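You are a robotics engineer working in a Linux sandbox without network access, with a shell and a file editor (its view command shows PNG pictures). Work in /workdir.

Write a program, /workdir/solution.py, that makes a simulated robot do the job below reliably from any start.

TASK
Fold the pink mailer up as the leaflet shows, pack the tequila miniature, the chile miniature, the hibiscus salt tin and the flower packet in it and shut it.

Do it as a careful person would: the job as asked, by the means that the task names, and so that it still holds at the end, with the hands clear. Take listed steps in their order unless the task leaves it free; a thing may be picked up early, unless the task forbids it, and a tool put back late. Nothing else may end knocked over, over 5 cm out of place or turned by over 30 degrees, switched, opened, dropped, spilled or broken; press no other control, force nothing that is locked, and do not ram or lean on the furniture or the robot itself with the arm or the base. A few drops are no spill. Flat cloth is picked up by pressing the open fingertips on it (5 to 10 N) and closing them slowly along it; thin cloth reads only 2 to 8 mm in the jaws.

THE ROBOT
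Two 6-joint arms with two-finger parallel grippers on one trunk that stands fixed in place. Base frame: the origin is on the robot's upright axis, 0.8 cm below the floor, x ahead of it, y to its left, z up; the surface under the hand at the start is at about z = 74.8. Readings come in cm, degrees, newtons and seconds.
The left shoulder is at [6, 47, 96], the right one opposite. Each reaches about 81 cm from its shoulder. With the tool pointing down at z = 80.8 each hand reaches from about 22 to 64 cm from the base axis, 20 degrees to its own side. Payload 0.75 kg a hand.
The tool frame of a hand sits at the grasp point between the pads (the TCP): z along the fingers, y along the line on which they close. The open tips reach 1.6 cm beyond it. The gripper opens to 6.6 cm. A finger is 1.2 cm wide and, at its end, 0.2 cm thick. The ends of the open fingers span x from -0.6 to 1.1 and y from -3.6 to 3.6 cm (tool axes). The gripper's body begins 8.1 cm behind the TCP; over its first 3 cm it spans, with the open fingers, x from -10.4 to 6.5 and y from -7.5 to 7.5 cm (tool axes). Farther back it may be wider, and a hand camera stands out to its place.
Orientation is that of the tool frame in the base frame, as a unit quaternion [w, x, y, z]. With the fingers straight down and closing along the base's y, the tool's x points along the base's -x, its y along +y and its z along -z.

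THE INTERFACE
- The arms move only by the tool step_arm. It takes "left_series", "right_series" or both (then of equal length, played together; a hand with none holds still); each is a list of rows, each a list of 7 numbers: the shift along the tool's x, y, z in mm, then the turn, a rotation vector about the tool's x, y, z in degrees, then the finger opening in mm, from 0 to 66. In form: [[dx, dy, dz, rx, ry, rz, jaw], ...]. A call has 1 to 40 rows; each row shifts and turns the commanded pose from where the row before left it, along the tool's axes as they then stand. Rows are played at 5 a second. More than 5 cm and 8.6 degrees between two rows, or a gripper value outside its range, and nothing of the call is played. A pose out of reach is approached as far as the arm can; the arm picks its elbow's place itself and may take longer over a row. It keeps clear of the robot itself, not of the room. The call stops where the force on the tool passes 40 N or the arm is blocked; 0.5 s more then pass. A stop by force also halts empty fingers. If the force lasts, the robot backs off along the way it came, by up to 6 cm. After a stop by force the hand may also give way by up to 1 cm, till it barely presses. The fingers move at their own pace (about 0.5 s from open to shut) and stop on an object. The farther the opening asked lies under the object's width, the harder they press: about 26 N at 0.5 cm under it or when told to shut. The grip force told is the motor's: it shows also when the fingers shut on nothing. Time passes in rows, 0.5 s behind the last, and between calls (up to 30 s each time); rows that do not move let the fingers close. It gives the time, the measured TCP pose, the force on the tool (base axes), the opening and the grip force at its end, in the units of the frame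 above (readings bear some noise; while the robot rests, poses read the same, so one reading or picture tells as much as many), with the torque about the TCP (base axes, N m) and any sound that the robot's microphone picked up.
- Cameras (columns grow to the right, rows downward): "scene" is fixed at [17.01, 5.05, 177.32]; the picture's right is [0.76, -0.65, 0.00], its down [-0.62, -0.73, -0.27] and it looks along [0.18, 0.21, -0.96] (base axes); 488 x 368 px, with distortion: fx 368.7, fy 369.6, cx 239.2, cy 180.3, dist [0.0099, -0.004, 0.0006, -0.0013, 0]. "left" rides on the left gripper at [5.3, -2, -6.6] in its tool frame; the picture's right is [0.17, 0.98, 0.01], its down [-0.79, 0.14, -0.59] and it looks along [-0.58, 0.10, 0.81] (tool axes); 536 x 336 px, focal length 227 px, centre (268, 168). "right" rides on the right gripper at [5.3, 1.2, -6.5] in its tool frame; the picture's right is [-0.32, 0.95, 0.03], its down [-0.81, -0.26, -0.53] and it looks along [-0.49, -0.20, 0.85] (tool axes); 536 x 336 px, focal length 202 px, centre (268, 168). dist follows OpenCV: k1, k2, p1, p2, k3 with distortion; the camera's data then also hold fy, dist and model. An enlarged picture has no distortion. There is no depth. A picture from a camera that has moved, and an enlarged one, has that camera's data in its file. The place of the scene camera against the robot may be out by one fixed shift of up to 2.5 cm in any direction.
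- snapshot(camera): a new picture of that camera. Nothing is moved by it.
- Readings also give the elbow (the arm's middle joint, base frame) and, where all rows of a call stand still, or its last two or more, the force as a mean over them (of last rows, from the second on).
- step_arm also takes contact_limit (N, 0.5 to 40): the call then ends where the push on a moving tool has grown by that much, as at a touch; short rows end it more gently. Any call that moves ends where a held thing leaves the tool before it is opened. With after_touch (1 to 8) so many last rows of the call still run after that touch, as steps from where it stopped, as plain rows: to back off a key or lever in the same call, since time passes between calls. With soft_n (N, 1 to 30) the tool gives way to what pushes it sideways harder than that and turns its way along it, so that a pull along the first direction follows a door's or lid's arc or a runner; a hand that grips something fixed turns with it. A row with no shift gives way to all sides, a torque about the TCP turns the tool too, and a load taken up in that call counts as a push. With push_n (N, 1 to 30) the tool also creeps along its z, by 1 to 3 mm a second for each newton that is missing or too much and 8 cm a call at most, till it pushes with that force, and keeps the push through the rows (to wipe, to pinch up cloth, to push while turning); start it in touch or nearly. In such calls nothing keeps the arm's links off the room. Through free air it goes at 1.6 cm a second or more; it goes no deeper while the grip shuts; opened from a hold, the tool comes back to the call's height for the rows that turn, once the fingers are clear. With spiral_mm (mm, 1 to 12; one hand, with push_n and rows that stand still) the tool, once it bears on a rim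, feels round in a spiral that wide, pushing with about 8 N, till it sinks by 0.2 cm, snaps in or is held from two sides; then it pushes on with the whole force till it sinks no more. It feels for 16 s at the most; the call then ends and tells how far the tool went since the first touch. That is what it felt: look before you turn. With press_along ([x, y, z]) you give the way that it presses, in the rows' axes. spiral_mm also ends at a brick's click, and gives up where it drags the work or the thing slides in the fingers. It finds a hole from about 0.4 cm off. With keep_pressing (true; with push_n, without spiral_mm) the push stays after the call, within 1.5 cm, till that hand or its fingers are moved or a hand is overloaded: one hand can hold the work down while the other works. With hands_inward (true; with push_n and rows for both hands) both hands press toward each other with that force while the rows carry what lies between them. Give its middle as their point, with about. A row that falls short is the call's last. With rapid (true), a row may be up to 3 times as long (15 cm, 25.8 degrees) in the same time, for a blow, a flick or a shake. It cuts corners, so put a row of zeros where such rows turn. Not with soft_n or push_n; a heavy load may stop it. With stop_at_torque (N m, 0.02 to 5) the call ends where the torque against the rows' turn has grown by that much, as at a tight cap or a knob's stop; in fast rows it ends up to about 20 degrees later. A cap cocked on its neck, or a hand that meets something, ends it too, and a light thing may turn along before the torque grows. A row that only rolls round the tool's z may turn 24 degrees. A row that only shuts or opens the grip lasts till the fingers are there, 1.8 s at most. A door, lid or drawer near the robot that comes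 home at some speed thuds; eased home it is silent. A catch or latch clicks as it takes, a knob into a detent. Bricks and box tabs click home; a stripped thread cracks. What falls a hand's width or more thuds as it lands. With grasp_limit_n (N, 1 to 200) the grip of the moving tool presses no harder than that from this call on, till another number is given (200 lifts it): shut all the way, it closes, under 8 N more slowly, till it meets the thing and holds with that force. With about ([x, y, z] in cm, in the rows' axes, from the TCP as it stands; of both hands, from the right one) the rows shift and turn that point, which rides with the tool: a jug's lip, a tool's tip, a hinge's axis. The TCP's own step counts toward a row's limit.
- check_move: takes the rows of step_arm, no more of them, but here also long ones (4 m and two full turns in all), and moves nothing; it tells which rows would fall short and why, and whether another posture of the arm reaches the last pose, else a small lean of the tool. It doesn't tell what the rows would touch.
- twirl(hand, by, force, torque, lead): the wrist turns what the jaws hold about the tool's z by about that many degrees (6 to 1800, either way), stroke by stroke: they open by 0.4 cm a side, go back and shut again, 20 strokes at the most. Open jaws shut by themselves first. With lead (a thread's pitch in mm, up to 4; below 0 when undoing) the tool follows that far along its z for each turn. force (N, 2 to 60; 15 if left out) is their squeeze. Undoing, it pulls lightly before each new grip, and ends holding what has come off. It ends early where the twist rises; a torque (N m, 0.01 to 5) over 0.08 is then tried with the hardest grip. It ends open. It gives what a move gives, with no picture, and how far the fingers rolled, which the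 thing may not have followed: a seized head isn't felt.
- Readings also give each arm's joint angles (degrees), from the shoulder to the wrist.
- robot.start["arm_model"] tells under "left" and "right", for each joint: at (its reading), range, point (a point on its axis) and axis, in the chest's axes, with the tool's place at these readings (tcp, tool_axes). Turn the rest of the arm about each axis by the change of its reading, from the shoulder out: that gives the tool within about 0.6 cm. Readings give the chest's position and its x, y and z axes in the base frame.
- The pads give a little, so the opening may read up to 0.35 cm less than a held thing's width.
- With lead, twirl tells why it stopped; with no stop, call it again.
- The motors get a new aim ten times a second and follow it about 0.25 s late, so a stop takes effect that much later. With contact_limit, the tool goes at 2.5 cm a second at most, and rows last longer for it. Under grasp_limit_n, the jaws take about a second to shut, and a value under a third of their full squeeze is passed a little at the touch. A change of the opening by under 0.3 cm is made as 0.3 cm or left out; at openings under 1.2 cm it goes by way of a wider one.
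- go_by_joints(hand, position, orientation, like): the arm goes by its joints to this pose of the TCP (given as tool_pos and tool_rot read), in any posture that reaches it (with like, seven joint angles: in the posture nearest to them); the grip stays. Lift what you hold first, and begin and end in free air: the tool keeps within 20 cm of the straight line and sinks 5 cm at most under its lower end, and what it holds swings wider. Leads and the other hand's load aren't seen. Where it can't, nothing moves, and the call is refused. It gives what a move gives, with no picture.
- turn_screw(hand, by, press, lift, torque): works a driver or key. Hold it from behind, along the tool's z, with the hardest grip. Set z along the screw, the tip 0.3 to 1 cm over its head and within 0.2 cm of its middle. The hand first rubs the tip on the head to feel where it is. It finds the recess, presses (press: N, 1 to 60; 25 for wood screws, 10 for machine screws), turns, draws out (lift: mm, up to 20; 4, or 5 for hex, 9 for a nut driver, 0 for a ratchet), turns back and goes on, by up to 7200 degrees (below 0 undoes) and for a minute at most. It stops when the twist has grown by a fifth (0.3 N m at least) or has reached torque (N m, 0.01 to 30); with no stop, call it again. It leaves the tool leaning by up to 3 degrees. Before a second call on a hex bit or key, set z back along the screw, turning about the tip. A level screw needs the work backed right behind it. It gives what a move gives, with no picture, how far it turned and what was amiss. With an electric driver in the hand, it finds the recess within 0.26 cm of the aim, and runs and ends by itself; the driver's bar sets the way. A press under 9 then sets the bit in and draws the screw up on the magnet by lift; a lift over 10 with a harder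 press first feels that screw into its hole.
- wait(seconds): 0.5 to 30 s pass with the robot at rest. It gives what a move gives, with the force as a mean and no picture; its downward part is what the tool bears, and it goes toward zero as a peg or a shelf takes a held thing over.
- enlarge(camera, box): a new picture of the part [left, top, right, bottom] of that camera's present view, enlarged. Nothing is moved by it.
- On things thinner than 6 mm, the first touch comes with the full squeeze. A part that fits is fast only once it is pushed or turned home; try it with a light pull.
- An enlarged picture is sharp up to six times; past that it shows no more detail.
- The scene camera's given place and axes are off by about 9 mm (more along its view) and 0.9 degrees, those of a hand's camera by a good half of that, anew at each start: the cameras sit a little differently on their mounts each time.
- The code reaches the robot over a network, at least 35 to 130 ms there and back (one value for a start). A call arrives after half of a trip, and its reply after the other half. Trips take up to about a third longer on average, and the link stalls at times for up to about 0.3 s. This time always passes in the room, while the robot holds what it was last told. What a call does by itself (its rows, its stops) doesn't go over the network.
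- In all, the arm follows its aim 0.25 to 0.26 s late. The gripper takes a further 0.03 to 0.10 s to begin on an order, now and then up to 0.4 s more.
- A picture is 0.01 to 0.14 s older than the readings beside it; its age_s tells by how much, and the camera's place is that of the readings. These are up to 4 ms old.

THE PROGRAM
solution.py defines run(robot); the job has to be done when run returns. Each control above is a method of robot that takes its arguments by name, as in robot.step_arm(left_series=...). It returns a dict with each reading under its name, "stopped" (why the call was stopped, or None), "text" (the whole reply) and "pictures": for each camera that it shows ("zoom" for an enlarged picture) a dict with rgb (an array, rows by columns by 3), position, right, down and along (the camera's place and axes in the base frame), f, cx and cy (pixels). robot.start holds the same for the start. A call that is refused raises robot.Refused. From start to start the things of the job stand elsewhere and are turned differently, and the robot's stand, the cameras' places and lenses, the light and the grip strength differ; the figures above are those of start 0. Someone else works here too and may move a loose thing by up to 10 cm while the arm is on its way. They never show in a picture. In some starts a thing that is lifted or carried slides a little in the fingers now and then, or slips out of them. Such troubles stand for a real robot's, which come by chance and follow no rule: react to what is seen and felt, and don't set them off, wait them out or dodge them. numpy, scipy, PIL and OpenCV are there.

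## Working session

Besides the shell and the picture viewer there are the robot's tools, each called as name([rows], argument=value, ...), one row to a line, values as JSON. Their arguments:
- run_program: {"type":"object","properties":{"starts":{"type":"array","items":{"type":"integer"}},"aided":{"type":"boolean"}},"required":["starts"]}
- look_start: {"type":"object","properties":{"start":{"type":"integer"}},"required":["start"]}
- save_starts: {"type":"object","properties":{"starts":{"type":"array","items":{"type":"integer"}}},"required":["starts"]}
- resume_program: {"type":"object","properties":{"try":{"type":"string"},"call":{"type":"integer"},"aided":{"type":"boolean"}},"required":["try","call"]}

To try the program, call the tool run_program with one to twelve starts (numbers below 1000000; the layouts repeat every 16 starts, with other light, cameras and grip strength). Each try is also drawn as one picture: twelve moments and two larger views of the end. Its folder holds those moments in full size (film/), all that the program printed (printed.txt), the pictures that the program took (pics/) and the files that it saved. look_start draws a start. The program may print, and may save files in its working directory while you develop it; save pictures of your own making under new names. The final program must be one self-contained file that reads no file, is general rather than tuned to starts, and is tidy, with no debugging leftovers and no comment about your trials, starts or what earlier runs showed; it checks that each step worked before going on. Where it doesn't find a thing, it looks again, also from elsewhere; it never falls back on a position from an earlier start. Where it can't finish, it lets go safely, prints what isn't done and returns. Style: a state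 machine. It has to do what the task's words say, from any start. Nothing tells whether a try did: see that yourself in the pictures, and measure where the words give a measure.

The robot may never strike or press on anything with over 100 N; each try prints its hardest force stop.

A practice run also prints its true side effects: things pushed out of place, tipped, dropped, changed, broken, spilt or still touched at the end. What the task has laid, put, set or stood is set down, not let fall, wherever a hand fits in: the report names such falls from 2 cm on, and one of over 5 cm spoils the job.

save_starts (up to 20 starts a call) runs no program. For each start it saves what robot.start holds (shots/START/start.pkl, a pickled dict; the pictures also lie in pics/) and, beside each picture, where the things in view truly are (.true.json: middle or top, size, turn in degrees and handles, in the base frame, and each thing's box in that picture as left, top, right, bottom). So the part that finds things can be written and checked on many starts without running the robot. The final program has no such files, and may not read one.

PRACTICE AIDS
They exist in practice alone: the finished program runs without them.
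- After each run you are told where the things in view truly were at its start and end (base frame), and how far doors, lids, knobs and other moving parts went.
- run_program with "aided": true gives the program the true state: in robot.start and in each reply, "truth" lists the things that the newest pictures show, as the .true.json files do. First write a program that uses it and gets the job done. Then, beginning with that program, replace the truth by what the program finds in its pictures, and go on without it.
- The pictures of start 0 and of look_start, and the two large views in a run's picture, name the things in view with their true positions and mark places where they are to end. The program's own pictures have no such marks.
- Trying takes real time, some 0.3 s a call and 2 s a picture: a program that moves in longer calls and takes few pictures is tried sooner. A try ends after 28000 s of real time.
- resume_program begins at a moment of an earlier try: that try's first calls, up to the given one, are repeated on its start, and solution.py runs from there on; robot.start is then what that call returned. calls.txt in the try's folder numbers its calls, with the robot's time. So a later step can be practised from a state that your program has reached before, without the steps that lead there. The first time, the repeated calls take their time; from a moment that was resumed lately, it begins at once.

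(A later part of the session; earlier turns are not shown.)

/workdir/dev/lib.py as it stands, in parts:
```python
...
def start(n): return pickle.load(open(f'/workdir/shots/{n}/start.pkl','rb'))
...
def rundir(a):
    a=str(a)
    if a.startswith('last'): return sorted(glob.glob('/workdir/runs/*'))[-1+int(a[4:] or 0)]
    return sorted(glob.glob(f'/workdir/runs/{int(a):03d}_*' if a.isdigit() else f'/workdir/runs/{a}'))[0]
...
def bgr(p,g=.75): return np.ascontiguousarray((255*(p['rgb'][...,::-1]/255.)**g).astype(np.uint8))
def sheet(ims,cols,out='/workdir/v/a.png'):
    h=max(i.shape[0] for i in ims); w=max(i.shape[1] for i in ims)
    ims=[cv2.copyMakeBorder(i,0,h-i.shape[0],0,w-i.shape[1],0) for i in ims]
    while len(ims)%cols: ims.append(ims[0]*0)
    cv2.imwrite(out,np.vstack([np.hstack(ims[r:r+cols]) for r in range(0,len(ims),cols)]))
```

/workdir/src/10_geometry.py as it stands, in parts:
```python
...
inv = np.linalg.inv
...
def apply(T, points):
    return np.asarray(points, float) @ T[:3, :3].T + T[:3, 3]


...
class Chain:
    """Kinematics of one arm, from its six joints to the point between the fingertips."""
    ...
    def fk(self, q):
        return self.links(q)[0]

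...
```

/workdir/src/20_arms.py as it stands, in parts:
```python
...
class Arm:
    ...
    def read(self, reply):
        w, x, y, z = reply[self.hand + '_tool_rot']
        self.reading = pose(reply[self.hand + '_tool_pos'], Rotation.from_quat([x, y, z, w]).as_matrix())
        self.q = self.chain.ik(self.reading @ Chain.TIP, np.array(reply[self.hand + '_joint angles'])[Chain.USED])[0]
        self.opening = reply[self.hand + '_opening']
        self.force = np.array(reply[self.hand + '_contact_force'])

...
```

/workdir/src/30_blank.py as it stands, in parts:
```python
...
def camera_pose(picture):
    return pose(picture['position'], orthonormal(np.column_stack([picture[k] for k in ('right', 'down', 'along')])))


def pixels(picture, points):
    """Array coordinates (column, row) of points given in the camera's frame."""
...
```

```bash
cd /workdir && cat dev/hooks.py dev/x7.py dev/lib.py mk.sh dry.py out.sh sheet.py
```

```text
# ---- development only
import pickle, os, time, traceback, glob
np.set_printoptions(precision=2,suppress=True,linewidth=220)
_OUT=None; LOG=[]; DRY=False
def note(*a):
    global _OUT
    if _OUT is None: _OUT=open('out.txt','w')
    print(*[round(x,2) if isinstance(x,float) else x for x in a],file=_OUT,flush=True)
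class Spy:
    def __init__(s,robot): s.r=robot; s.start=robot.start; s.Refused=robot.Refused; s.n=0; s.truth={}; s.fresh={}; s.clock=0; s.tag=''; s.job=None; s.eat(robot.start)
    def eat(s,r):
        s.clock=r.get('clock',s.clock); s.fresh={t['name'].replace('pink mailer ',''):t for t in r.get('truth') or []}; s.truth.update(s.fresh)
    def __getattr__(s,name):
        def call(**k):
            s.n+=1; r=getattr(s.r,name)(**k); s.eat(r)
            for l in r['text'].split('\n'):
                if not l.startswith(('left','right','clock','chest','stops so')) and name not in('snapshot','enlarge') : note('   >>',s.n,l)
            for c,p in (r.get('pictures') or {}).items():
                j=s.job; cam=k.get('camera',c)
                LOG.append(dict(tag=f'{s.tag} #{s.n}',cam=cam,pic=p,truth=dict(s.fresh),box=(j.box.place,dict(j.box.angles)) if hasattr(j,'box') else None,fix=getattr(j,'scene_fix',None),
                   arms={a.hand:dict(q=a.q+a.offset,tip=a.tip,opening=a.opening,camera=a.camera(p) if a.hand==cam else None) for a in j.arms}))
            return r
        return call
def short(n): return ''.join(w[0] for w in n.split()).upper() if n!='lid' else 'LID'
def angles(j): return ' '.join(f"{short(n)}={t['now']:.0f}" for n,t in sorted(j.robot.fresh.items()) if 'now' in t and abs(t['now'])>=1)
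def state(j,tag=''):
    B=inv(j.box.place); t=j.robot.fresh.get('pink mailer')
    note(f'[{j.robot.n} {j.robot.clock:.0f}s] {tag}:',*[f"{a.hand[0]} {apply(B,a.tip[:3,3]).round(1)} e{(B[:3,:3]@(a.tip[:3,3]-a.aim[:3,3])).round(1)}" for a in j.arms if abs(a.goal-REST[a.hand]).max()>8],'|',angles(j),'|',*((t['centre'],t['yaw'],t['tilt']) if t else ()))
def peek(j,tag,cams=('scene',),at=(0,3,4),half=25):
    old=j.robot.tag; j.robot.tag=tag; fresh={}
    for c in cams:
        if c=='scene':
            sc=j.robot.start['pictures']['scene']; C=inv(j.scene_fix@camera_pose(sc)); p=apply(C@j.box.place,at); u=pixels(sc,p); w=half*sc['f']/p[2]
            j.robot.enlarge(camera='scene',box=[int(v) for v in np.clip([u[0]-w,u[1]-w*.75,u[0]+w,u[1]+w*.75],0,[488,368,488,368])])
        else: j.robot.snapshot(camera=c)
        fresh.update(j.robot.fresh)
    j.robot.fresh=fresh; state(j,tag); j.robot.tag=old
def keep(j,name):
    d=dict(j.__dict__); r=d.pop('robot'); arms=[dict(a.__dict__,chain=None) for a in d.pop('arms')]; d.pop('left'); d.pop('right'); d['box']=(j.box.place,j.box.angles)
    pickle.dump((d,arms,r.start,name),open(f'ck_{r.n}.pkl','wb')); note(f'=== {name} at call {r.n}, {r.clock:.0f}s, cpu {time.process_time():.0f}')
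def restore(robot,path):
    d,arms,start,name=pickle.load(open(path,'rb')); now=robot.start; robot.start=start; robot.n=int(path.split('_')[-1][:-4])
    j=Job(robot); j.blocks={'trunk': (vec(-20, -58, 77), vec(17.5, 58, 83.5))}; j.__dict__.update(d); j.box=Mailer(*j.box) if isinstance(j.box,tuple) else Mailer(j.box)
    for a,s in zip(j.arms,arms): s.pop('chain'); a.__dict__.update(s)
    return j,name
def run(robot):
    robot=Spy(robot)
    try:
        j,name=restore(robot,RESUME) if RESUME else (Job(robot),'survey')
        robot.job=j; experiment(j,name)
    except Exception: note(traceback.format_exc())
    finally:
        for e in LOG: e['pic']=dict(e['pic'])
        pickle.dump(LOG,open('log.pkl','wb')); pickle.dump(MOT,open('mot.pkl','wb'))
PIV={'front wall':(0,-5.9),'back wall':(0,5.9),'left outer wall':(-9.87,0),'right outer wall':(9.87,0)}
FLAT={'left wall top':(-15.93,0),'right wall top':(15.93,0),'left inner wall':(-16.62,0),'right inner wall':(16.62,0)}
def true_box(T):
    m=T['pink mailer']; P=[((0,0),m['centre'])]+[(p,T[n]['pivot']) for n,p in PIV.items() if n in T]
    P+=[(p,T[n]['pivot']) for n,p in FLAT.items() if n in T and T[n]['pivot'][2]<m['centre'][2]+.6]
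    ax=[(n,heading(T[n]['axis'])) for n in T if 'axis' in T[n] and (n in PIV or n in FLAT or n in('lid','tuck flap'))]
    def f(x):
        B=flat_pose(x[0],x[1],0,x[2])
        return np.r_[np.concatenate([(apply(B,(*a,0))-b)[:2] for a,b in P])/.03,(x[2]-m['yaw'])/.3,[wrap(x[2]-h,90)/.3 for n,h in ax[:1]]]
    x=least_squares(f,[*m['centre'][:2],m['yaw']]).x
    return flat_pose(x[0],x[1],0,x[2])
def see_truth(j,tag='see',cams=('scene',)):
    peek(j,tag,cams); T=true_box(j.robot.fresh)
    if not hasattr(j,'bridge'): j.bridge=j.box.place@inv(T)
    j.box=j.box.moved(j.bridge@T).bent({n:t['now'] for n,t in j.robot.fresh.items() if 'now' in t})
def closeup(j,arm,finger,tag,half=26):
    if DRY: return
    p=j.robot.start['pictures'][arm.hand]; u=pixels(p,apply(inv(arm.mount@twist(arm.mount_error)),Y*arm.side*finger*(arm.opening/2+.2)))
    j.robot.tag=tag; j.robot.enlarge(camera=arm.hand,box=[int(v) for v in (u[0]-half*1.4,u[1]-half,u[0]+half*1.4,u[1]+half)])

MOT=[]
_take=Body.take
def take(self,reply):
    q0=[a.q for a in self.arms]; _take(self,reply)
    MOT.append([dict(n=self.robot.n,q0=p,q=a.q,cmd=a.chain.ik(a.told@Chain.TIP,a.q)[0],goal=a.goal-a.offset,lead=a.lead,bias=a.bias,play=a.play,push=a.push,force=a.force,torque=reply[a.hand+'_torque']) for a,p in zip(self.arms,q0)])
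Body.take=take
def experiment(j,name):
    L,A=j.arms
    note(A.play,A.bias,L.play,L.bias)
    see_truth(j); j.hold(L,-4,4,(200,65,0),force=24); see_truth(j)
    e=vec(5.5,-12.08,0); f=-1
    for el,F,v in ((82,10,.6),(82,10,.3),(82,13,.6),(75,10,.6),(75,13,.3),(87,10,.6),(82,8,.6),(68,10,.6)):
        K=lambda y,z:(*(e+[0,y,z]),90,el,90,6.6)
        out=[]
        def show(t): out.extend([t,(j.tip_of(A,f)-e)[1:]])
        j.go(A,K(-.5,2),f); j.trace(A,K(-.4,.3),finger=f); j.settle(A); j.trace(A,K(-.4,-.25),finger=f,step=.2); show('down')
        j.trace(A,K(0,-.25),finger=f,push=(0,F*.7,-2)); show('edge')
        j.trace(A,K(0,-.25),finger=f,push=(0,F*.7,-7)); show('seat')
        j.trace(A,K(0.15,1.2),finger=f,push=(0,F,0),step=v); show('up'); closeup(j,A,f,'up')
        note(el,F,v,*out,j.robot.fresh.get('front wall',{}).get('now'))
        j.trace(A,K(-1,1),K(-1,2),K(1,2),K(1,-.1),K(1,-.1),K(1,1),finger=f); see_truth(j)
    j.trace(A,K(0,3),finger=f)
    rng=np.random.default_rng(0); p=vec(5.5,-8,4)
    for i in range(40):
        j.trace(A,(*(p+rng.normal(0,.7,3)+[i*.35,0,0]),90,82,90,6.6),step=[.2,.5,1.5][i%3])
import glob,pickle,json,sys,time
exec(''.join(open(f).read() for f in sorted(glob.glob('/workdir/src/*.py'))))
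np.set_printoptions(precision=2,suppress=True,linewidth=200)
def start(n): return pickle.load(open(f'/workdir/shots/{n}/start.pkl','rb'))
def truth(n):
    out={}
    for f in glob.glob(f'/workdir/shots/{n}/pics/*.true.json'):
        d=json.load(open(f)); d=d if isinstance(d,list) else d.get('things',d)
        out.update({t['name']:t for t in d})
    return out
def rundir(a):
    a=str(a)
    if a.startswith('last'): return sorted(glob.glob('/workdir/runs/*'))[-1+int(a[4:] or 0)]
    return sorted(glob.glob(f'/workdir/runs/{int(a):03d}_*' if a.isdigit() else f'/workdir/runs/{a}'))[0]
def log(a): return pickle.load(open(rundir(a)+'/log.pkl','rb'))
def bgr(p,g=.75): return np.ascontiguousarray((255*(p['rgb'][...,::-1]/255.)**g).astype(np.uint8))
def sheet(ims,cols,out='/workdir/v/a.png'):
    h=max(i.shape[0] for i in ims); w=max(i.shape[1] for i in ims)
    ims=[cv2.copyMakeBorder(i,0,h-i.shape[0],0,w-i.shape[1],0) for i in ims]
    while len(ims)%cols: ims.append(ims[0]*0)
    cv2.imwrite(out,np.vstack([np.hstack(ims[r:r+cols]) for r in range(0,len(ims),cols)]))
#!/bin/bash
# mk.sh experiment.py [run call]
cd /workdir; { cat src/*.py dev/hooks.py dev/$1; if [ -n "$2" ]; then echo "RESUME='$(ls -d /workdir/runs/$2*)/ck_$3.pkl'"; else echo "RESUME=None"; fi; } > solution.py; python3 -m py_compile solution.py
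#!/usr/bin/env python3
# dry run of solution.py from its checkpoint, no physics: prints clearances per call
import sys,types
src=open('/workdir/solution.py').read(); exec(src)
QUIET='-q' in sys.argv
def note(*a):
    if '-n' in sys.argv: print('   ',*a)
def peek(*a,**k): pass
see_truth=state=peek
def keep(j,name): print('==',name)
DRY=True
class R:
    start={}; n=0; clock=0; fresh={}; truth={}; tag=''
    def wait(s,**k): pass
    def snapshot(s,**k): pass
def part(i): return 'tip' if i<24 and i%6<2 else 'fing' if i<24 else 'rail' if i<34 else 'brkt' if i<37 else 'motor' if i<39 else 'cam' if i<41 else 'arm'
def play(self,plan,**o):
    f=sys._getframe(1); who=f.f_code.co_name
    while f.f_code.co_name in('trace','move','travel','go','grip','park'): f=f.f_back
    for arm,rows in plan.items():
        G=[self.gaps(arm,q,jw) for q,jw in rows]; Q=np.array([r[0] for r in rows]); msg=[]
        for k in G[0]:
            g=np.array([x[k] for x in G])
            if k in('mailer','table') and who not in('travel','park'): g[:,[i for i in range(24) if i%6<(2 if k=='table' else 4)]]=9
            r,i=np.unravel_index(g.argmin(),g.shape)
            if g[r,i]<(1.0 if k!='table' else .3): msg.append(f'{k}:{part(i)} {g[r,i]:.1f}@{r}')
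        if abs(Q[:,4]).min()<14: msg.append(f'q5 {abs(Q[:,4]).min():.0f}')
        if Q[:,2].min()<35: msg.append(f'elbow {Q[:,2].min():.0f}')
        R.clock+=.6+.2*len(rows)
        if msg or not QUIET: print(f'{f.f_code.co_name}:{f.f_lineno} {who} {arm.hand[0]} n={len(rows)}',Q[-1].round().astype(int),*msg)
        arm.goal,arm.jaw=rows[-1]; arm.q=arm.goal-arm.offset; arm.opening=arm.jaw
Body.play=play
j,name=restore(R(),RESUME); experiment(j,name); print('time',R.clock,'cpu',time.process_time())
#!/bin/bash
cd /workdir; d=$(ls -d runs/* | tail -1); echo $d $(date +%H:%M); tail -n ${1:-200} $d/out.txt | cut -c1-260
#!/usr/bin/env python3
# usage: sheet.py RUNDIR|last[-n] indices(a:b,c) cols width
import sys,glob,pickle,cv2,numpy as np
def rundir(a):
    if a.startswith('last'): return sorted(glob.glob('/workdir/runs/*'))[-1+int(a[4:] or 0)]
    return glob.glob(f'/workdir/runs/{int(a):03d}_*')[0]
if __name__=='__main__':
    d=rundir(sys.argv[1]); L=pickle.load(open(d+'/log.pkl','rb'))
    idx=[]
    for s in sys.argv[2].split(','):
        if ':' in s: idx+=list(range(len(L)))[slice(*[int(x) if x else None for x in s.split(':')])]
        elif s.lstrip('-').isdigit(): idx.append(int(s)%len(L))
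        else: idx+=[i for i,e in enumerate(L) if s in e['tag']+' '+e['cam']]
    cols=int(sys.argv[3]); w=int(sys.argv[4]); h=int(w*.72)
    ims=[]
    for i in idx:
        im=L[i]['pic']['rgb'][...,::-1]; im=(255*(im/255.)**.75).astype(np.uint8)
        k=min(w/im.shape[1],h/im.shape[0]); im=cv2.resize(im,None,fx=k,fy=k,interpolation=cv2.INTER_AREA if k<1 else cv2.INTER_CUBIC)
        o=np.zeros((h,w,3),np.uint8); o[:im.shape[0],:im.shape[1]]=im[:h,:w]
        cv2.putText(o,f"{i} {L[i]['cam'][0]} {L[i]['tag']}",(3,13),0,.45,(0,255,255),1); ims.append(o)
    while len(ims)%cols: ims.append(ims[0]*0)
    cv2.imwrite(sys.argv[5] if len(sys.argv)>5 else '/workdir/v/a.png',np.vstack([np.hstack(ims[r:r+cols]) for r in range(0,len(ims),cols)]))
    print(d,len(L))
```

```bash
cd /workdir && sed -i 's/((82,10,.6),(82,10,.3),(82,13,.6),(75,10,.6),(75,13,.3),(87,10,.6),(82,8,.6),(68,10,.6))/((82,10,.6),(82,10,.3),(82,13,.6),(87,10,.6),(82,8,.6),(82,8,.3))/' dev/x7.py && ./mk.sh x7.py 007 40 && ./dry.py -q | tail -8; cat src/30_blank.py
```

```text
experiment:818 trace r n=3 [ 69  44  80  -8  51 144] trunk:rail 0.8@2
experiment:818 trace r n=3 [ 69  44  80  -8  51 144] trunk:rail 0.8@2
experiment:818 trace r n=3 [ 69  44  80  -8  51 144] trunk:rail 0.8@2
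experiment:818 trace r n=3 [ 69  44  80  -8  51 144] trunk:rail 0.8@2
experiment:818 trace r n=3 [ 69  44  80  -8  51 144] trunk:rail 0.8@2
time 124.99999999999997 cpu 0.9269299


# ---------------------------------------------------------------- the flat blank

HALF_OUTLINE = [
    (0, -10.97), (0.55, -11.12), (0.97, -11.55), (1.12, -12.08), (9.6, -12.08), (9.6, -11.9), (12.58, -11.72),
    (15.1, -10.3), (15.1, -6.7), (14.72, -6.3), (14.72, -6.1), (16.15, -6.1), (16.15, -5.68), (22.7, -5.37),
    (22.7, -4.32), (23, -4.08), (23, -2.2), (22.7, -1.95), (22.7, 1.95), (23, 2.2), (23, 4.08), (22.7, 4.32),
    (22.7, 5.37), (16.15, 5.68), (16.15, 6.1), (14.72, 6.1), (14.72, 6.3), (15.1, 6.7), (15.1, 10.3),
    (12.58, 11.72), (9.6, 11.9), (9.6, 12.18), (8.85, 12.18), (8.85, 12.45), (9.65, 12.58), (10.3, 12.87),
    (11.38, 13.63), (12.3, 14.62), (13.22, 15.92), (14.02, 17.27), (14.02, 21.15), (8.85, 23.05), (8.85, 23.7),
    (8.33, 23.7), (8.33, 27), (8.15, 27.9), (7.6, 28.6), (7.1, 28.95), (6.2, 29.2)]
OUTLINE = np.array(HALF_OUTLINE + [(-x, y) for x, y in HALF_OUTLINE[:0:-1]])
SLOTS = [vec(x, y) + [(-0.23, -1.25), (-0.23, 1.25), (0.23, 1.25), (0.23, -1.25)]
         for x in (-9.27, 9.27) for y in (-3.13, 3.13)]


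def rim(loops, step=0.5):
    """Points along closed polygons, with their outward normals."""
    points, normals = [], []
    for loop in loops:
        for a, b in zip(loop, np.roll(loop, -1, 0)):
            length = norm(b - a)
            if length > 0.55:
                n = max(1, int(length / step))
                points += [(*(a + (b - a) * t), 0) for t in (np.arange(n) + 0.5) / n]
                normals += [((b - a)[1] / length, (a - b)[0] / length, 0)] * n
    return np.array(points), np.array(normals)


RIM, RIM_NORMALS = rim([OUTLINE] + SLOTS)


def camera_pose(picture):
    return pose(picture['position'], orthonormal(np.column_stack([picture[k] for k in ('right', 'down', 'along')])))


def pixels(picture, points):
    """Array coordinates (column, row) of points given in the camera's frame."""
    depth = np.maximum(points[..., 2], 1e-2)
    x, y = points[..., 0] / depth, points[..., 1] / depth
    if 'dist' in picture:
        k1, k2, p1, p2, k3 = picture['dist']
        x, y = np.clip(x, -3, 3), np.clip(y, -3, 3)
        r = np.minimum(x * x + y * y, 2)
        x, y = x * k + 2 * p1 * x * y + p2 * (r + 2 * x * x), y * k + p1 * (r + 2 * y * y) + 2 * p2 * x * y
    return np.stack([picture['cx'] - 0.5 + picture['f'] * x, picture['cy'] - 0.5 + picture.get('fy', picture['f']) * y], -1)


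def sample(image, at):
    at = np.clip(at, -1e4, 1e4).astype(np.float32)
    return cv2.remap(image, at[..., 0], at[..., 1], cv2.INTER_LINEAR)


def smooth(picture, sigma=0.7):
    return cv2.GaussianBlur(picture['rgb'].astype(np.float32), (0, 0), sigma)


def search_blank(picture, camera, level, near=None):
    """Rough pose of the flat blank: its outline matched against the picture laid flat on the table."""
    image = smooth(picture, 1.2)
    redness = (image[..., 0] - image[..., 1]) / (image[..., 0] + image[..., 1] + 10)
    evidence = ((redness > 0.11) & (image[..., 0] > 75)).astype(np.float32) - ((redness < 0.02) & (image[..., 1] > 35))
    centre, reach, yaws = vec(40, 15), 60, np.arange(0, 360, 4)
    if near is not None:
        centre, reach, yaws = near[:2, 3], 32 + 14, heading(near[:3, 0]) + np.arange(-24, 25, 3)
    ticks = np.arange(-reach, reach + 1.0)
    grid = np.stack([*np.meshgrid(ticks + centre[0], ticks + centre[1]), np.full((len(ticks),) * 2, level)], -1)
    plan = sample(evidence, pixels(picture, apply(inv(camera), grid)))
    best = (-np.inf, None)
    for yaw in yaws:
        shape = np.zeros((65, 65), np.float32)
        cv2.fillPoly(shape, [np.round((OUTLINE @ rot(Z * yaw)[:2, :2].T + 32) * 16).astype(np.int32)], 1, shift=4)
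        shape = 2 * shape - cv2.dilate(shape, np.ones((9, 9)))
        _, score, _, at = cv2.minMaxLoc(cv2.matchTemplate(plan, shape, cv2.TM_CCORR))
        if score > best[0]:
            best = (score, flat_pose(*(centre + at + 32 - reach), level, yaw))
    return best[1]


def fit_blank(picture, T, reaches=(20, 12, 7, 4, 3)):
    """Refine T, the flat blank's pose in the camera's frame, on its rim.

    Gives the pose, how many rim points agree with it, and the information matrix of the pose."""
    image = smooth(picture)
    red, green = image[..., 0] - image[..., 1], image[..., 1].copy()
    size = vec(*red.shape[::-1])
    for reach in reaches:
        at = pixels(picture, apply(T, RIM))
        along = pixels(picture, apply(T, RIM + 0.05 * np.cross(Z, RIM_NORMALS))) - at
        out = pixels(picture, apply(T, RIM + 0.05 * RIM_NORMALS)) - at
        normal = along[:, ::-1] * [1, -1] / (norm(along, axis=1)[:, None] + 1e-9)
        normal *= np.sign((normal * out).sum(1))[:, None]
        ticks = np.arange(-reach - 3, reach + 3.1, 0.5)
        probes = at[:, None] + ticks[None, :, None] * normal[:, None]
        r, g = sample(red, probes), sample(green, probes)
        ticks, drop = ticks[6:-6], np.maximum(r[:, 4:-8] - r[:, 8:-4], 0)
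        inside = ((probes[:, 6:-6] > 4) & (probes[:, 6:-6] < size - 5)).all(-1)
        strength = drop * (r[:, 12:] < 8) * (r[:, :-12] > 20) * (g[:, 12:] > 30) * inside
        peak = np.argmax(strength * np.exp(-0.5 * (ticks / reach) ** 2), 1)
        seen = (strength[np.arange(len(peak)), peak] > 10) & (apply(T, RIM)[:, 2] > 3)
        if seen.sum() < 25:
            return T, 0, np.zeros((6, 6))
        window = np.clip(peak[:, None] + np.arange(-3, 4), 0, len(ticks) - 1)
        weight = np.take_along_axis(drop, window, 1) ** 2 + 1e-9
        found = (at + normal * ((weight * ticks[window]).sum(1) / weight.sum(1))[:, None])[seen]

        def misses(x):
            return np.r_[((pixels(picture, apply(T @ twist(x), RIM[seen])) - found) * normal[seen]).sum(1), 0.03 * x]

        fit = least_squares(misses, np.zeros(6), loss='cauchy', f_scale=max(0.5, reach / 6), max_nfev=15)
        T = T @ twist(fit.x)
    return T, int((abs(fit.fun[:-6]) < 0.5).sum()), fit.jac.T @ fit.jac


def viewpoints(arm, picture, blank, count):
    """Varied postures from which the hand's camera sees much of the blank's rim."""
    rng, options = np.random.default_rng(1), []
    rows, columns = picture['rgb'].shape[:2]
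    for _ in range(1500):
        p = vec(rng.uniform(28, 44), rng.uniform(0, 32) if arm.side < 0 else rng.uniform(-14, 14), blank[2, 3] + rng.uniform(7, 20))
        R = rot(Z * heading(p - arm.shoulder)) @ rot(X * rng.uniform(-35, 35)) @ rot(Y * rng.uniform(-40, 15)) @ DOWN @ rot(Z * rng.uniform(-160, 160))
        at = pixels(picture, apply(inv(pose(p, R) @ arm.mount) @ blank, RIM))
        if ((at > 10) & (at < [columns - 10, rows / 2])).all(1).sum() > 95:
            q = arm.solve(pose(p, R))
            if q is not None and q[4] > 20 and q[2] > 25 and abs(q[3]) < 65 and abs(q[5]) < 165:
                options.append(q)
                if len(options) == 80:
                    break
    if len(options) < count:
        raise Trouble('the %s hand cannot look at the mailer' % arm.hand)
    options = np.array(options)
    scaled = options / options.std(0)
    chosen = [int(np.argmin(options[:, 5]))]
    while len(chosen) < count:
        chosen.append(int(np.argmax(norm(scaled[:, None] - scaled[chosen], axis=2).min(1))))
    return sorted(options[chosen], key=lambda q: q[5])


def calibrate(arms, views, blank):
    """Joint offsets, camera mounts and the blank's pose from views (arm, q, picture, pose seen, information)."""
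    floor = np.diag(vec(0.04, 0.04, 0.04, 0.05, 0.05, 0.05) ** 2)
    weights = [np.linalg.cholesky(inv(inv(info + 1e-6 * np.eye(6)) + floor)).T for *_, info in views]
    spread = np.r_[np.tile([1.5, 0.6, 0.6, 3.5, 1.5, 3.5, 0.4, 0.4, 0.6, 0.3, 0.3, 0.3], 2), 5, 5, 2, 10]

    def misses(x):
        for arm, part in zip(arms, (x[:12], x[12:24])):
            arm.offset, arm.mount_error = part[:6].copy(), part[6:].copy()
        B = blank @ flat_pose(*x[24:])
        return np.concatenate([W @ untwist(inv(arm.camera(picture, q) @ seen) @ B)
                               for (arm, q, picture, seen, _), W in zip(views, weights)] + [x / spread])

    before = [arm.offset for arm in arms]
    start = np.concatenate([np.r_[arm.offset, arm.mount_error] for arm in arms] + [np.zeros(4)])
    fit = least_squares(misses, start, loss='soft_l1', f_scale=2, x_scale=spread, max_nfev=25)
    worst = abs(misses(fit.x)[:-28]).reshape(-1, 6).max(1)
    for arm, offset in zip(arms, before):
        arm.goal = arm.goal + arm.offset - offset
    return blank @ flat_pose(*fit.x[24:]), worst
```

resume_program(try="007_start6", call=40, aided=true)

```text
start 6: the program ran to its end; ended at 224 s after 118 calls; force stops 0; side effects: kit box is still touched; kit box back is still touched; picture: runs/022_start6/film.png
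truly, at the start (base frame, cm): pink mailer middle [33.6, 8.9, 74.7], turned -71.0 degrees; tequila miniature middle [23.4, -11.4, 75.5], turned 0.0 degrees; pink mailer inside top [34.0, 9.0, 74.9], turned -71.0 degrees; chile miniature middle [33.5, 52.6, 75.5], turned 29.0 degrees; hibiscus salt tin middle [56.0, 29.7, 75.4], turned 24.0 degrees; flower packet middle [50.0, -9.4, 75.5], turned -162.0 degrees; pink mailer right outer wall middle [37.9, -3.3, 74.7], turned to -0.0 degrees (shut 90.0, open 0.0); pink mailer right wall top middle [39.0, -6.5, 74.7], turned to 0.0 degrees (shut 90.0, open 0.0); pink mailer right front ear middle [29.3, -5.5, 74.7], turned to -0.0 degrees (shut 90.0, open 0.0); pink mailer right inner wall middle [40.1, -9.7, 74.7], turned to 0.0 degrees (shut 90.0, open 0.0); pink mailer right back ear middle [45.9, 0.3, 74.7], turned to 0.0 degrees (shut 90.0, open 0.0); pink mailer front wall middle [25.2, 5.9, 74.7], turned to 0.0 degrees (shut 90.0, open 0.0); pink mailer back wall middle [42.1, 11.8, 74.7], turned to -0.0 degrees (shut 90.0, open 0.0); pink mailer right lid wing middle [54.1, 4.4, 74.7], turned to 0.0 degrees (shut 90.0, open 0.0); pink mailer left inner wall middle [27.1, 27.4, 74.7], turned to 0.0 degrees (shut 90.0, open 0.0); pink mailer left back ear middle [37.9, 23.2, 74.7], turned to 0.0 degrees (shut 90.0, open 0.0)
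truly, at the end (base frame, cm): pink mailer middle [33.8, 8.8, 74.7], turned -71.0 degrees; tequila miniature middle [23.4, -11.4, 75.5], turned 0.0 degrees; pink mailer inside top [34.2, 9.0, 74.9], turned -71.0 degrees; chile miniature middle [33.5, 52.6, 75.5], turned 29.0 degrees; hibiscus salt tin middle [56.0, 29.7, 75.4], turned 24.0 degrees; flower packet middle [50.0, -9.4, 75.5], turned -162.0 degrees; pink mailer back wall middle [42.2, 11.8, 74.7], turned to -0.0 degrees (shut 90.0, open 0.0); pink mailer right back ear middle [46.1, 0.3, 74.7], turned to 0.0 degrees (shut 90.0, open 0.0); pink mailer right front ear middle [29.5, -5.5, 74.7], turned to 0.0 degrees (shut 90.0, open 0.0); pink mailer right inner wall middle [40.3, -9.7, 74.7], turned to -0.0 degrees (shut 90.0, open 0.0); pink mailer right outer wall middle [38.1, -3.3, 74.7], turned to 0.0 degrees (shut 90.0, open 0.0); pink mailer right wall top middle [39.2, -6.5, 74.7], turned to -0.0 degrees (shut 90.0, open 0.0); pink mailer front wall middle [25.4, 5.9, 74.7], turned to -0.0 degrees (shut 90.0, open 0.0); pink mailer lid middle [50.5, 14.7, 74.7], turned to 0.0 degrees (shut 90.0, open 0.0); pink mailer right lid wing middle [54.2, 4.4, 74.7], turned to 0.0 degrees (shut 90.0, open 0.0); pink mailer left back ear middle [38.1, 23.2, 74.7], turned to 0.0 degrees (shut 90.0, open 0.0)
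truly, parts that move: pink mailer right outer wall turns from 90 (shut) to 0 (open) degrees: -0 at the start, -0 to -0 on the way, 0 at the end; pink mailer right wall top turns from 90 (shut) to 0 (open) degrees: 0 at the start, 0 to 0 on the way, -0 at the end; pink mailer right front ear turns from 90 (shut) to 0 (open) degrees: -0 at the start, -0 to -0 on the way, 0 at the end; pink mailer right inner wall turns from 90 (shut) to 0 (open) degrees: 0 at the start, 0 to 0 on the way, -0 at the end; pink mailer right back ear turns from 90 (shut) to 0 (open) degrees: 0 at the start, 0 to 0 on the way, 0 at the end; pink mailer front wall turns from 90 (shut) to 0 (open) degrees: 0 at the start, 0 to 10.1 on the way, -0 at the end; pink mailer back wall turns from 90 (shut) to 0 (open) degrees: -0 at the start, -0 to -0 on the way, -0 at the end; pink mailer right lid wing turns from 90 (shut) to 0 (open) degrees: 0 at the start, 0 to 0 on the way, 0 at the end
```

```bash
cd /workdir && ./out.sh 30 && ./sheet.py last up 3 400
```

```text
runs/022_start6 02:11
[0.14 0.69 0.49 0.1  0.23 0.27] [ 0.01 -0.14 -0.02  0.04 -0.04 -0.04] [0.28 0.51 0.4  0.21 0.1  0.34] [-0.03 -0.4   0.11  0.44 -0.11 -0.29]
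[41 79s] see: |  | [33.6, 8.9, 74.7] -71.0 0
[48 88s] see: l [3.9 4.  0.2] e[-0.1  0.   0.1] |  | [33.6, 8.8, 74.7] -71.0 0
82 10 0.6 down [-0.24 -0.19] edge [-0.08 -0.19] seat [-0.11 -0.27] up [-0.02  0.86] 10.0
[60 104s] see: l [3.9 4.1 0.2] e[-0.1  0.1  0.1] r [ 5.8 -7.8  1. ] e[ 0.3 -0.2 -0.5] |  | [33.6, 8.8, 74.7] -71.0 0
82 10 0.3 down [-0.48 -0.15] edge [-0.08 -0.25] seat [-0.09 -0.27] up [-0.03  0.63] 8.4
[70 114s] see: l [3.9 4.1 0.2] e[-0.   0.1  0.1] r [ 5.8 -7.7  1.2] e[ 0.3 -0.1 -0.3] |  | [33.7, 8.8, 74.7] -71.0 0
82 13 0.6 down [-0.59 -0.27] edge [-0.08 -0.26] seat [-0.07 -0.26] up [0.04 0.53] 8.0
[81 125s] see: l [3.9 4.1 0.1] e[-0.   0.1  0. ] r [ 5.8 -7.9  1. ] e[ 0.3 -0.3 -0.5] |  | [33.8, 8.9, 74.7] -71.0 0
87 10 0.6 down [-0.26 -0.06] edge [-0.08 -0.17] seat [-0.14 -0.24] up [-0.05  0.61] 8.6
[93 137s] see: l [3.9 4.  0.1] e[-0.   0.2  0. ] r [ 5.8 -7.8  0.9] e[ 0.3 -0.2 -0.3] |  | [33.8, 8.8, 74.7] -71.0 0
82 8 0.6 down [-0.56 -0.26] edge [-0.08 -0.24] seat [-0.09 -0.27] up [-0.05  0.62] 8.4
[105 148s] see: l [3.9 4.  0.1] e[-0.   0.2  0. ] r [ 5.8 -7.9  1.3] e[ 0.3 -0.2 -0.2] |  | [33.8, 8.8, 74.7] -71.0 0
82 8 0.3 down [-0.23 -0.15] edge [-0.1  -0.19] seat [-0.08 -0.2 ] up [1.42 1.5 ] 0.1
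[117 160s] see: l [3.9 4.  0.1] e[-0.   0.2  0. ] r [ 5.6 -7.7  1.4] e[ 0.1 -0.1 -0. ] |  | [33.8, 8.8, 74.7] -71.0 0
/workdir/runs/022_start6 14
```

View /workdir/v/a.png

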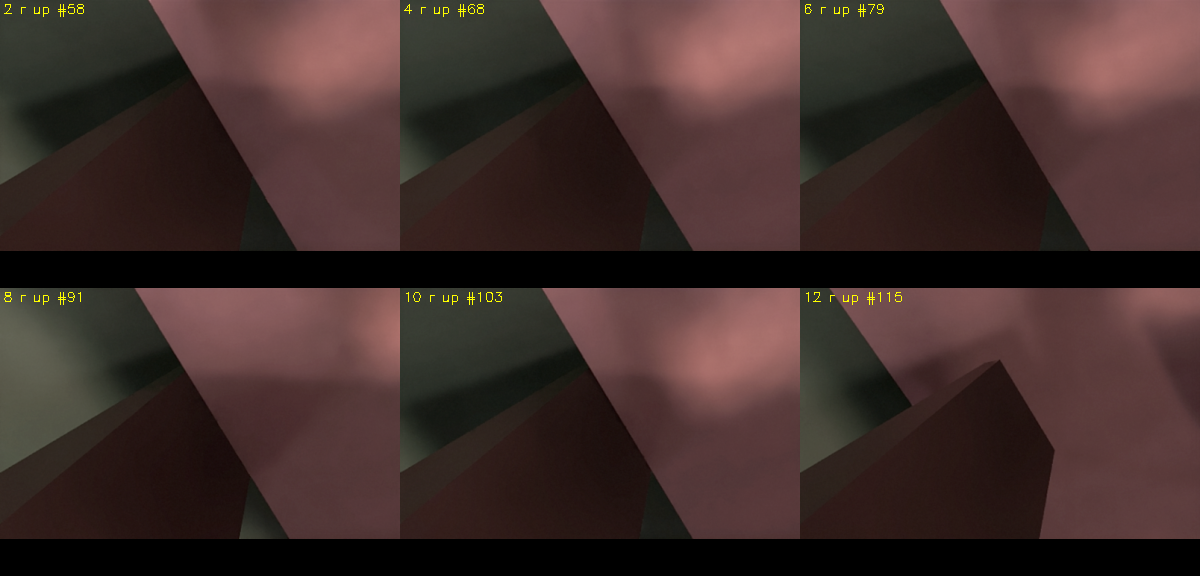

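```bash
cd /workdir && cat > dev/an8.py <<'E'
exec(open('/workdir/dev/lib.py').read())
M=pickle.load(open(rundir(22)+'/mot.pkl','rb'))
R=[m[1] for m in M][-40:]
q=np.array([r['q'] for r in R]); c=np.array([r['cmd'] for r in R]); q0=np.array([r['q0'] for r in R]); g=np.array([r['goal'] for r in R])
for j in range(6):
    d=q[:,j]-q0[:,j]; lag=c[:,j]-q[:,j]
    print(j,'fwd',lag[d>.15].mean().round(2),lag[d>.15].std().round(2),'back',lag[d<-.15].mean().round(2),lag[d<-.15].std().round(2),'play',R[-1]['play'][j].round(2),'bias',R[-1]['bias'][j].round(2))
for j in (0,1,2):
    o=np.argsort(q[:,j]-q0[:,j]); print(j,' '.join(f"{a:.1f}:{b:.2f}" for a,b in zip((q-q0)[o,j],(c-q)[o,j])))
st=start(6); ch=Chain(st['arm_model']['right'],np.array(st['chest position']))
E=np.array([ch.fk(a)[:3,3]-ch.fk(b)[:3,3] for a,b in zip(q,g)]); print(E.mean(0),E.std(0),abs(E).max(0))
E
python3 dev/an8.py
```

```text
0 fwd 0.33 0.09 back -0.16 0.14 play 0.14 bias 0.06
1 fwd 0.67 0.25 back -0.87 0.21 play 0.69 bias -0.42
2 fwd 0.56 0.28 back -0.3 0.32 play 0.49 bias 0.33
3 fwd -0.01 0.19 back 0.07 0.21 play 0.1 bias 0.28
4 fwd -0.22 0.31 back -0.27 0.23 play 0.23 bias -0.35
5 fwd 0.01 0.19 back -0.28 0.32 play 0.27 bias -0.15
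0 -2.9:0.06 -2.5:-0.12 -2.1:-0.04 -1.9:-0.16 -1.9:0.16 -1.8:-0.30 -1.7:-0.33 -1.5:-0.14 -1.5:-0.18 -1.5:-0.05 -1.2:-0.32 -0.8:-0.02 -0.7:-0.19 -0.6:-0.27 -0.6:-0.36 -0.6:-0.27 -0.4:-0.35 -0.4:-0.16 -0.4:-0.00 -0.4:-0.16 -0.2:-0.26 -0.1:-0.43 -0.1:-0.27 -0.1:0.23 -0.1:-0.22 -0.0:-0.39 0.0:0.51 0.1:0.35 0.1:-0.18 0.1:0.29 0.2:0.50 0.4:0.35 0.4:0.42 0.5:0.32 0.6:0.38 1.0:0.28 1.6:0.24 1.8:0.37 2.4:0.19 2.8:0.22
1 -4.2:-0.56 -4.2:-0.65 -3.9:-0.71 -3.1:-1.02 -2.7:-1.16 -2.5:-0.57 -2.5:-0.84 -2.3:-0.68 -2.3:-0.89 -2.2:-0.58 -1.5:-1.10 -1.3:-1.06 -1.2:-1.07 -0.8:-1.06 -0.6:-0.71 -0.6:-0.97 -0.3:-0.85 -0.3:-0.95 -0.3:-1.22 -0.2:-0.66 -0.1:-1.04 0.0:0.74 0.1:0.77 0.1:0.52 0.2:0.34 0.3:0.47 0.3:0.95 0.4:0.36 0.5:0.57 0.6:0.94 0.8:0.80 1.0:0.62 1.2:0.85 1.3:0.92 1.8:0.83 2.0:0.71 2.0:0.09 2.3:0.82 2.4:0.60 4.2:0.90
2 -4.3:-0.65 -4.0:-0.28 -3.0:-0.52 -2.5:-0.37 -2.2:-0.57 -2.2:-0.60 -2.2:0.63 -2.0:-0.14 -2.0:-0.39 -1.9:0.10 -1.8:-0.53 -1.7:-0.11 -1.7:-0.14 -1.6:-0.39 -1.5:-0.35 -1.5:-0.08 -0.9:0.08 -0.8:-0.82 -0.5:-0.52 -0.3:-0.43 -0.1:0.27 0.5:0.45 0.6:0.41 0.8:0.43 1.1:1.14 1.8:0.31 2.0:0.47 2.1:0.38 2.1:0.82 3.3:0.81 3.6:0.02 3.6:0.56 4.0:0.82 4.2:1.11 4.5:0.56 4.9:0.74 5.9:0.30 6.1:0.30 6.1:0.38 6.4:0.61
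[-0.06  0.06  0.18] [0.14 0.11 0.11] [0.29 0.27 0.44]
```

```bash
cd /workdir && cat > dev/an9.py <<'E'
exec(open('/workdir/dev/lib.py').read())
ims=[]
for n in (0,9,4,6):
    s=start(n); p=s['pictures']['scene']; im=cv2.resize(bgr(p,.55),None,fx=1.6,fy=1.6,interpolation=cv2.INTER_CUBIC)
    C=inv(camera_pose(p))
    for x in (10,20,40,60):
        for y in (-20,0,20,40,60):
            u=pixels(p,apply(C,(x,y,74.3)))*1.6; cv2.circle(im,tuple(int(v) for v in u),2,(0,255,255) if x>10 else (255,255,0),-1)
    ims.append(im)
sheet(ims,2)
E
python3 dev/an9.py; ls runs/022_start6/film | head -30
```

```text
00_75s.png
01_93s.png
02_99s.png
03_111s.png
04_125s.png
05_132s.png
06_148s.png
07_157s.png
08_177s.png
09_197s.png
10_208s.png
11_224s.png
```

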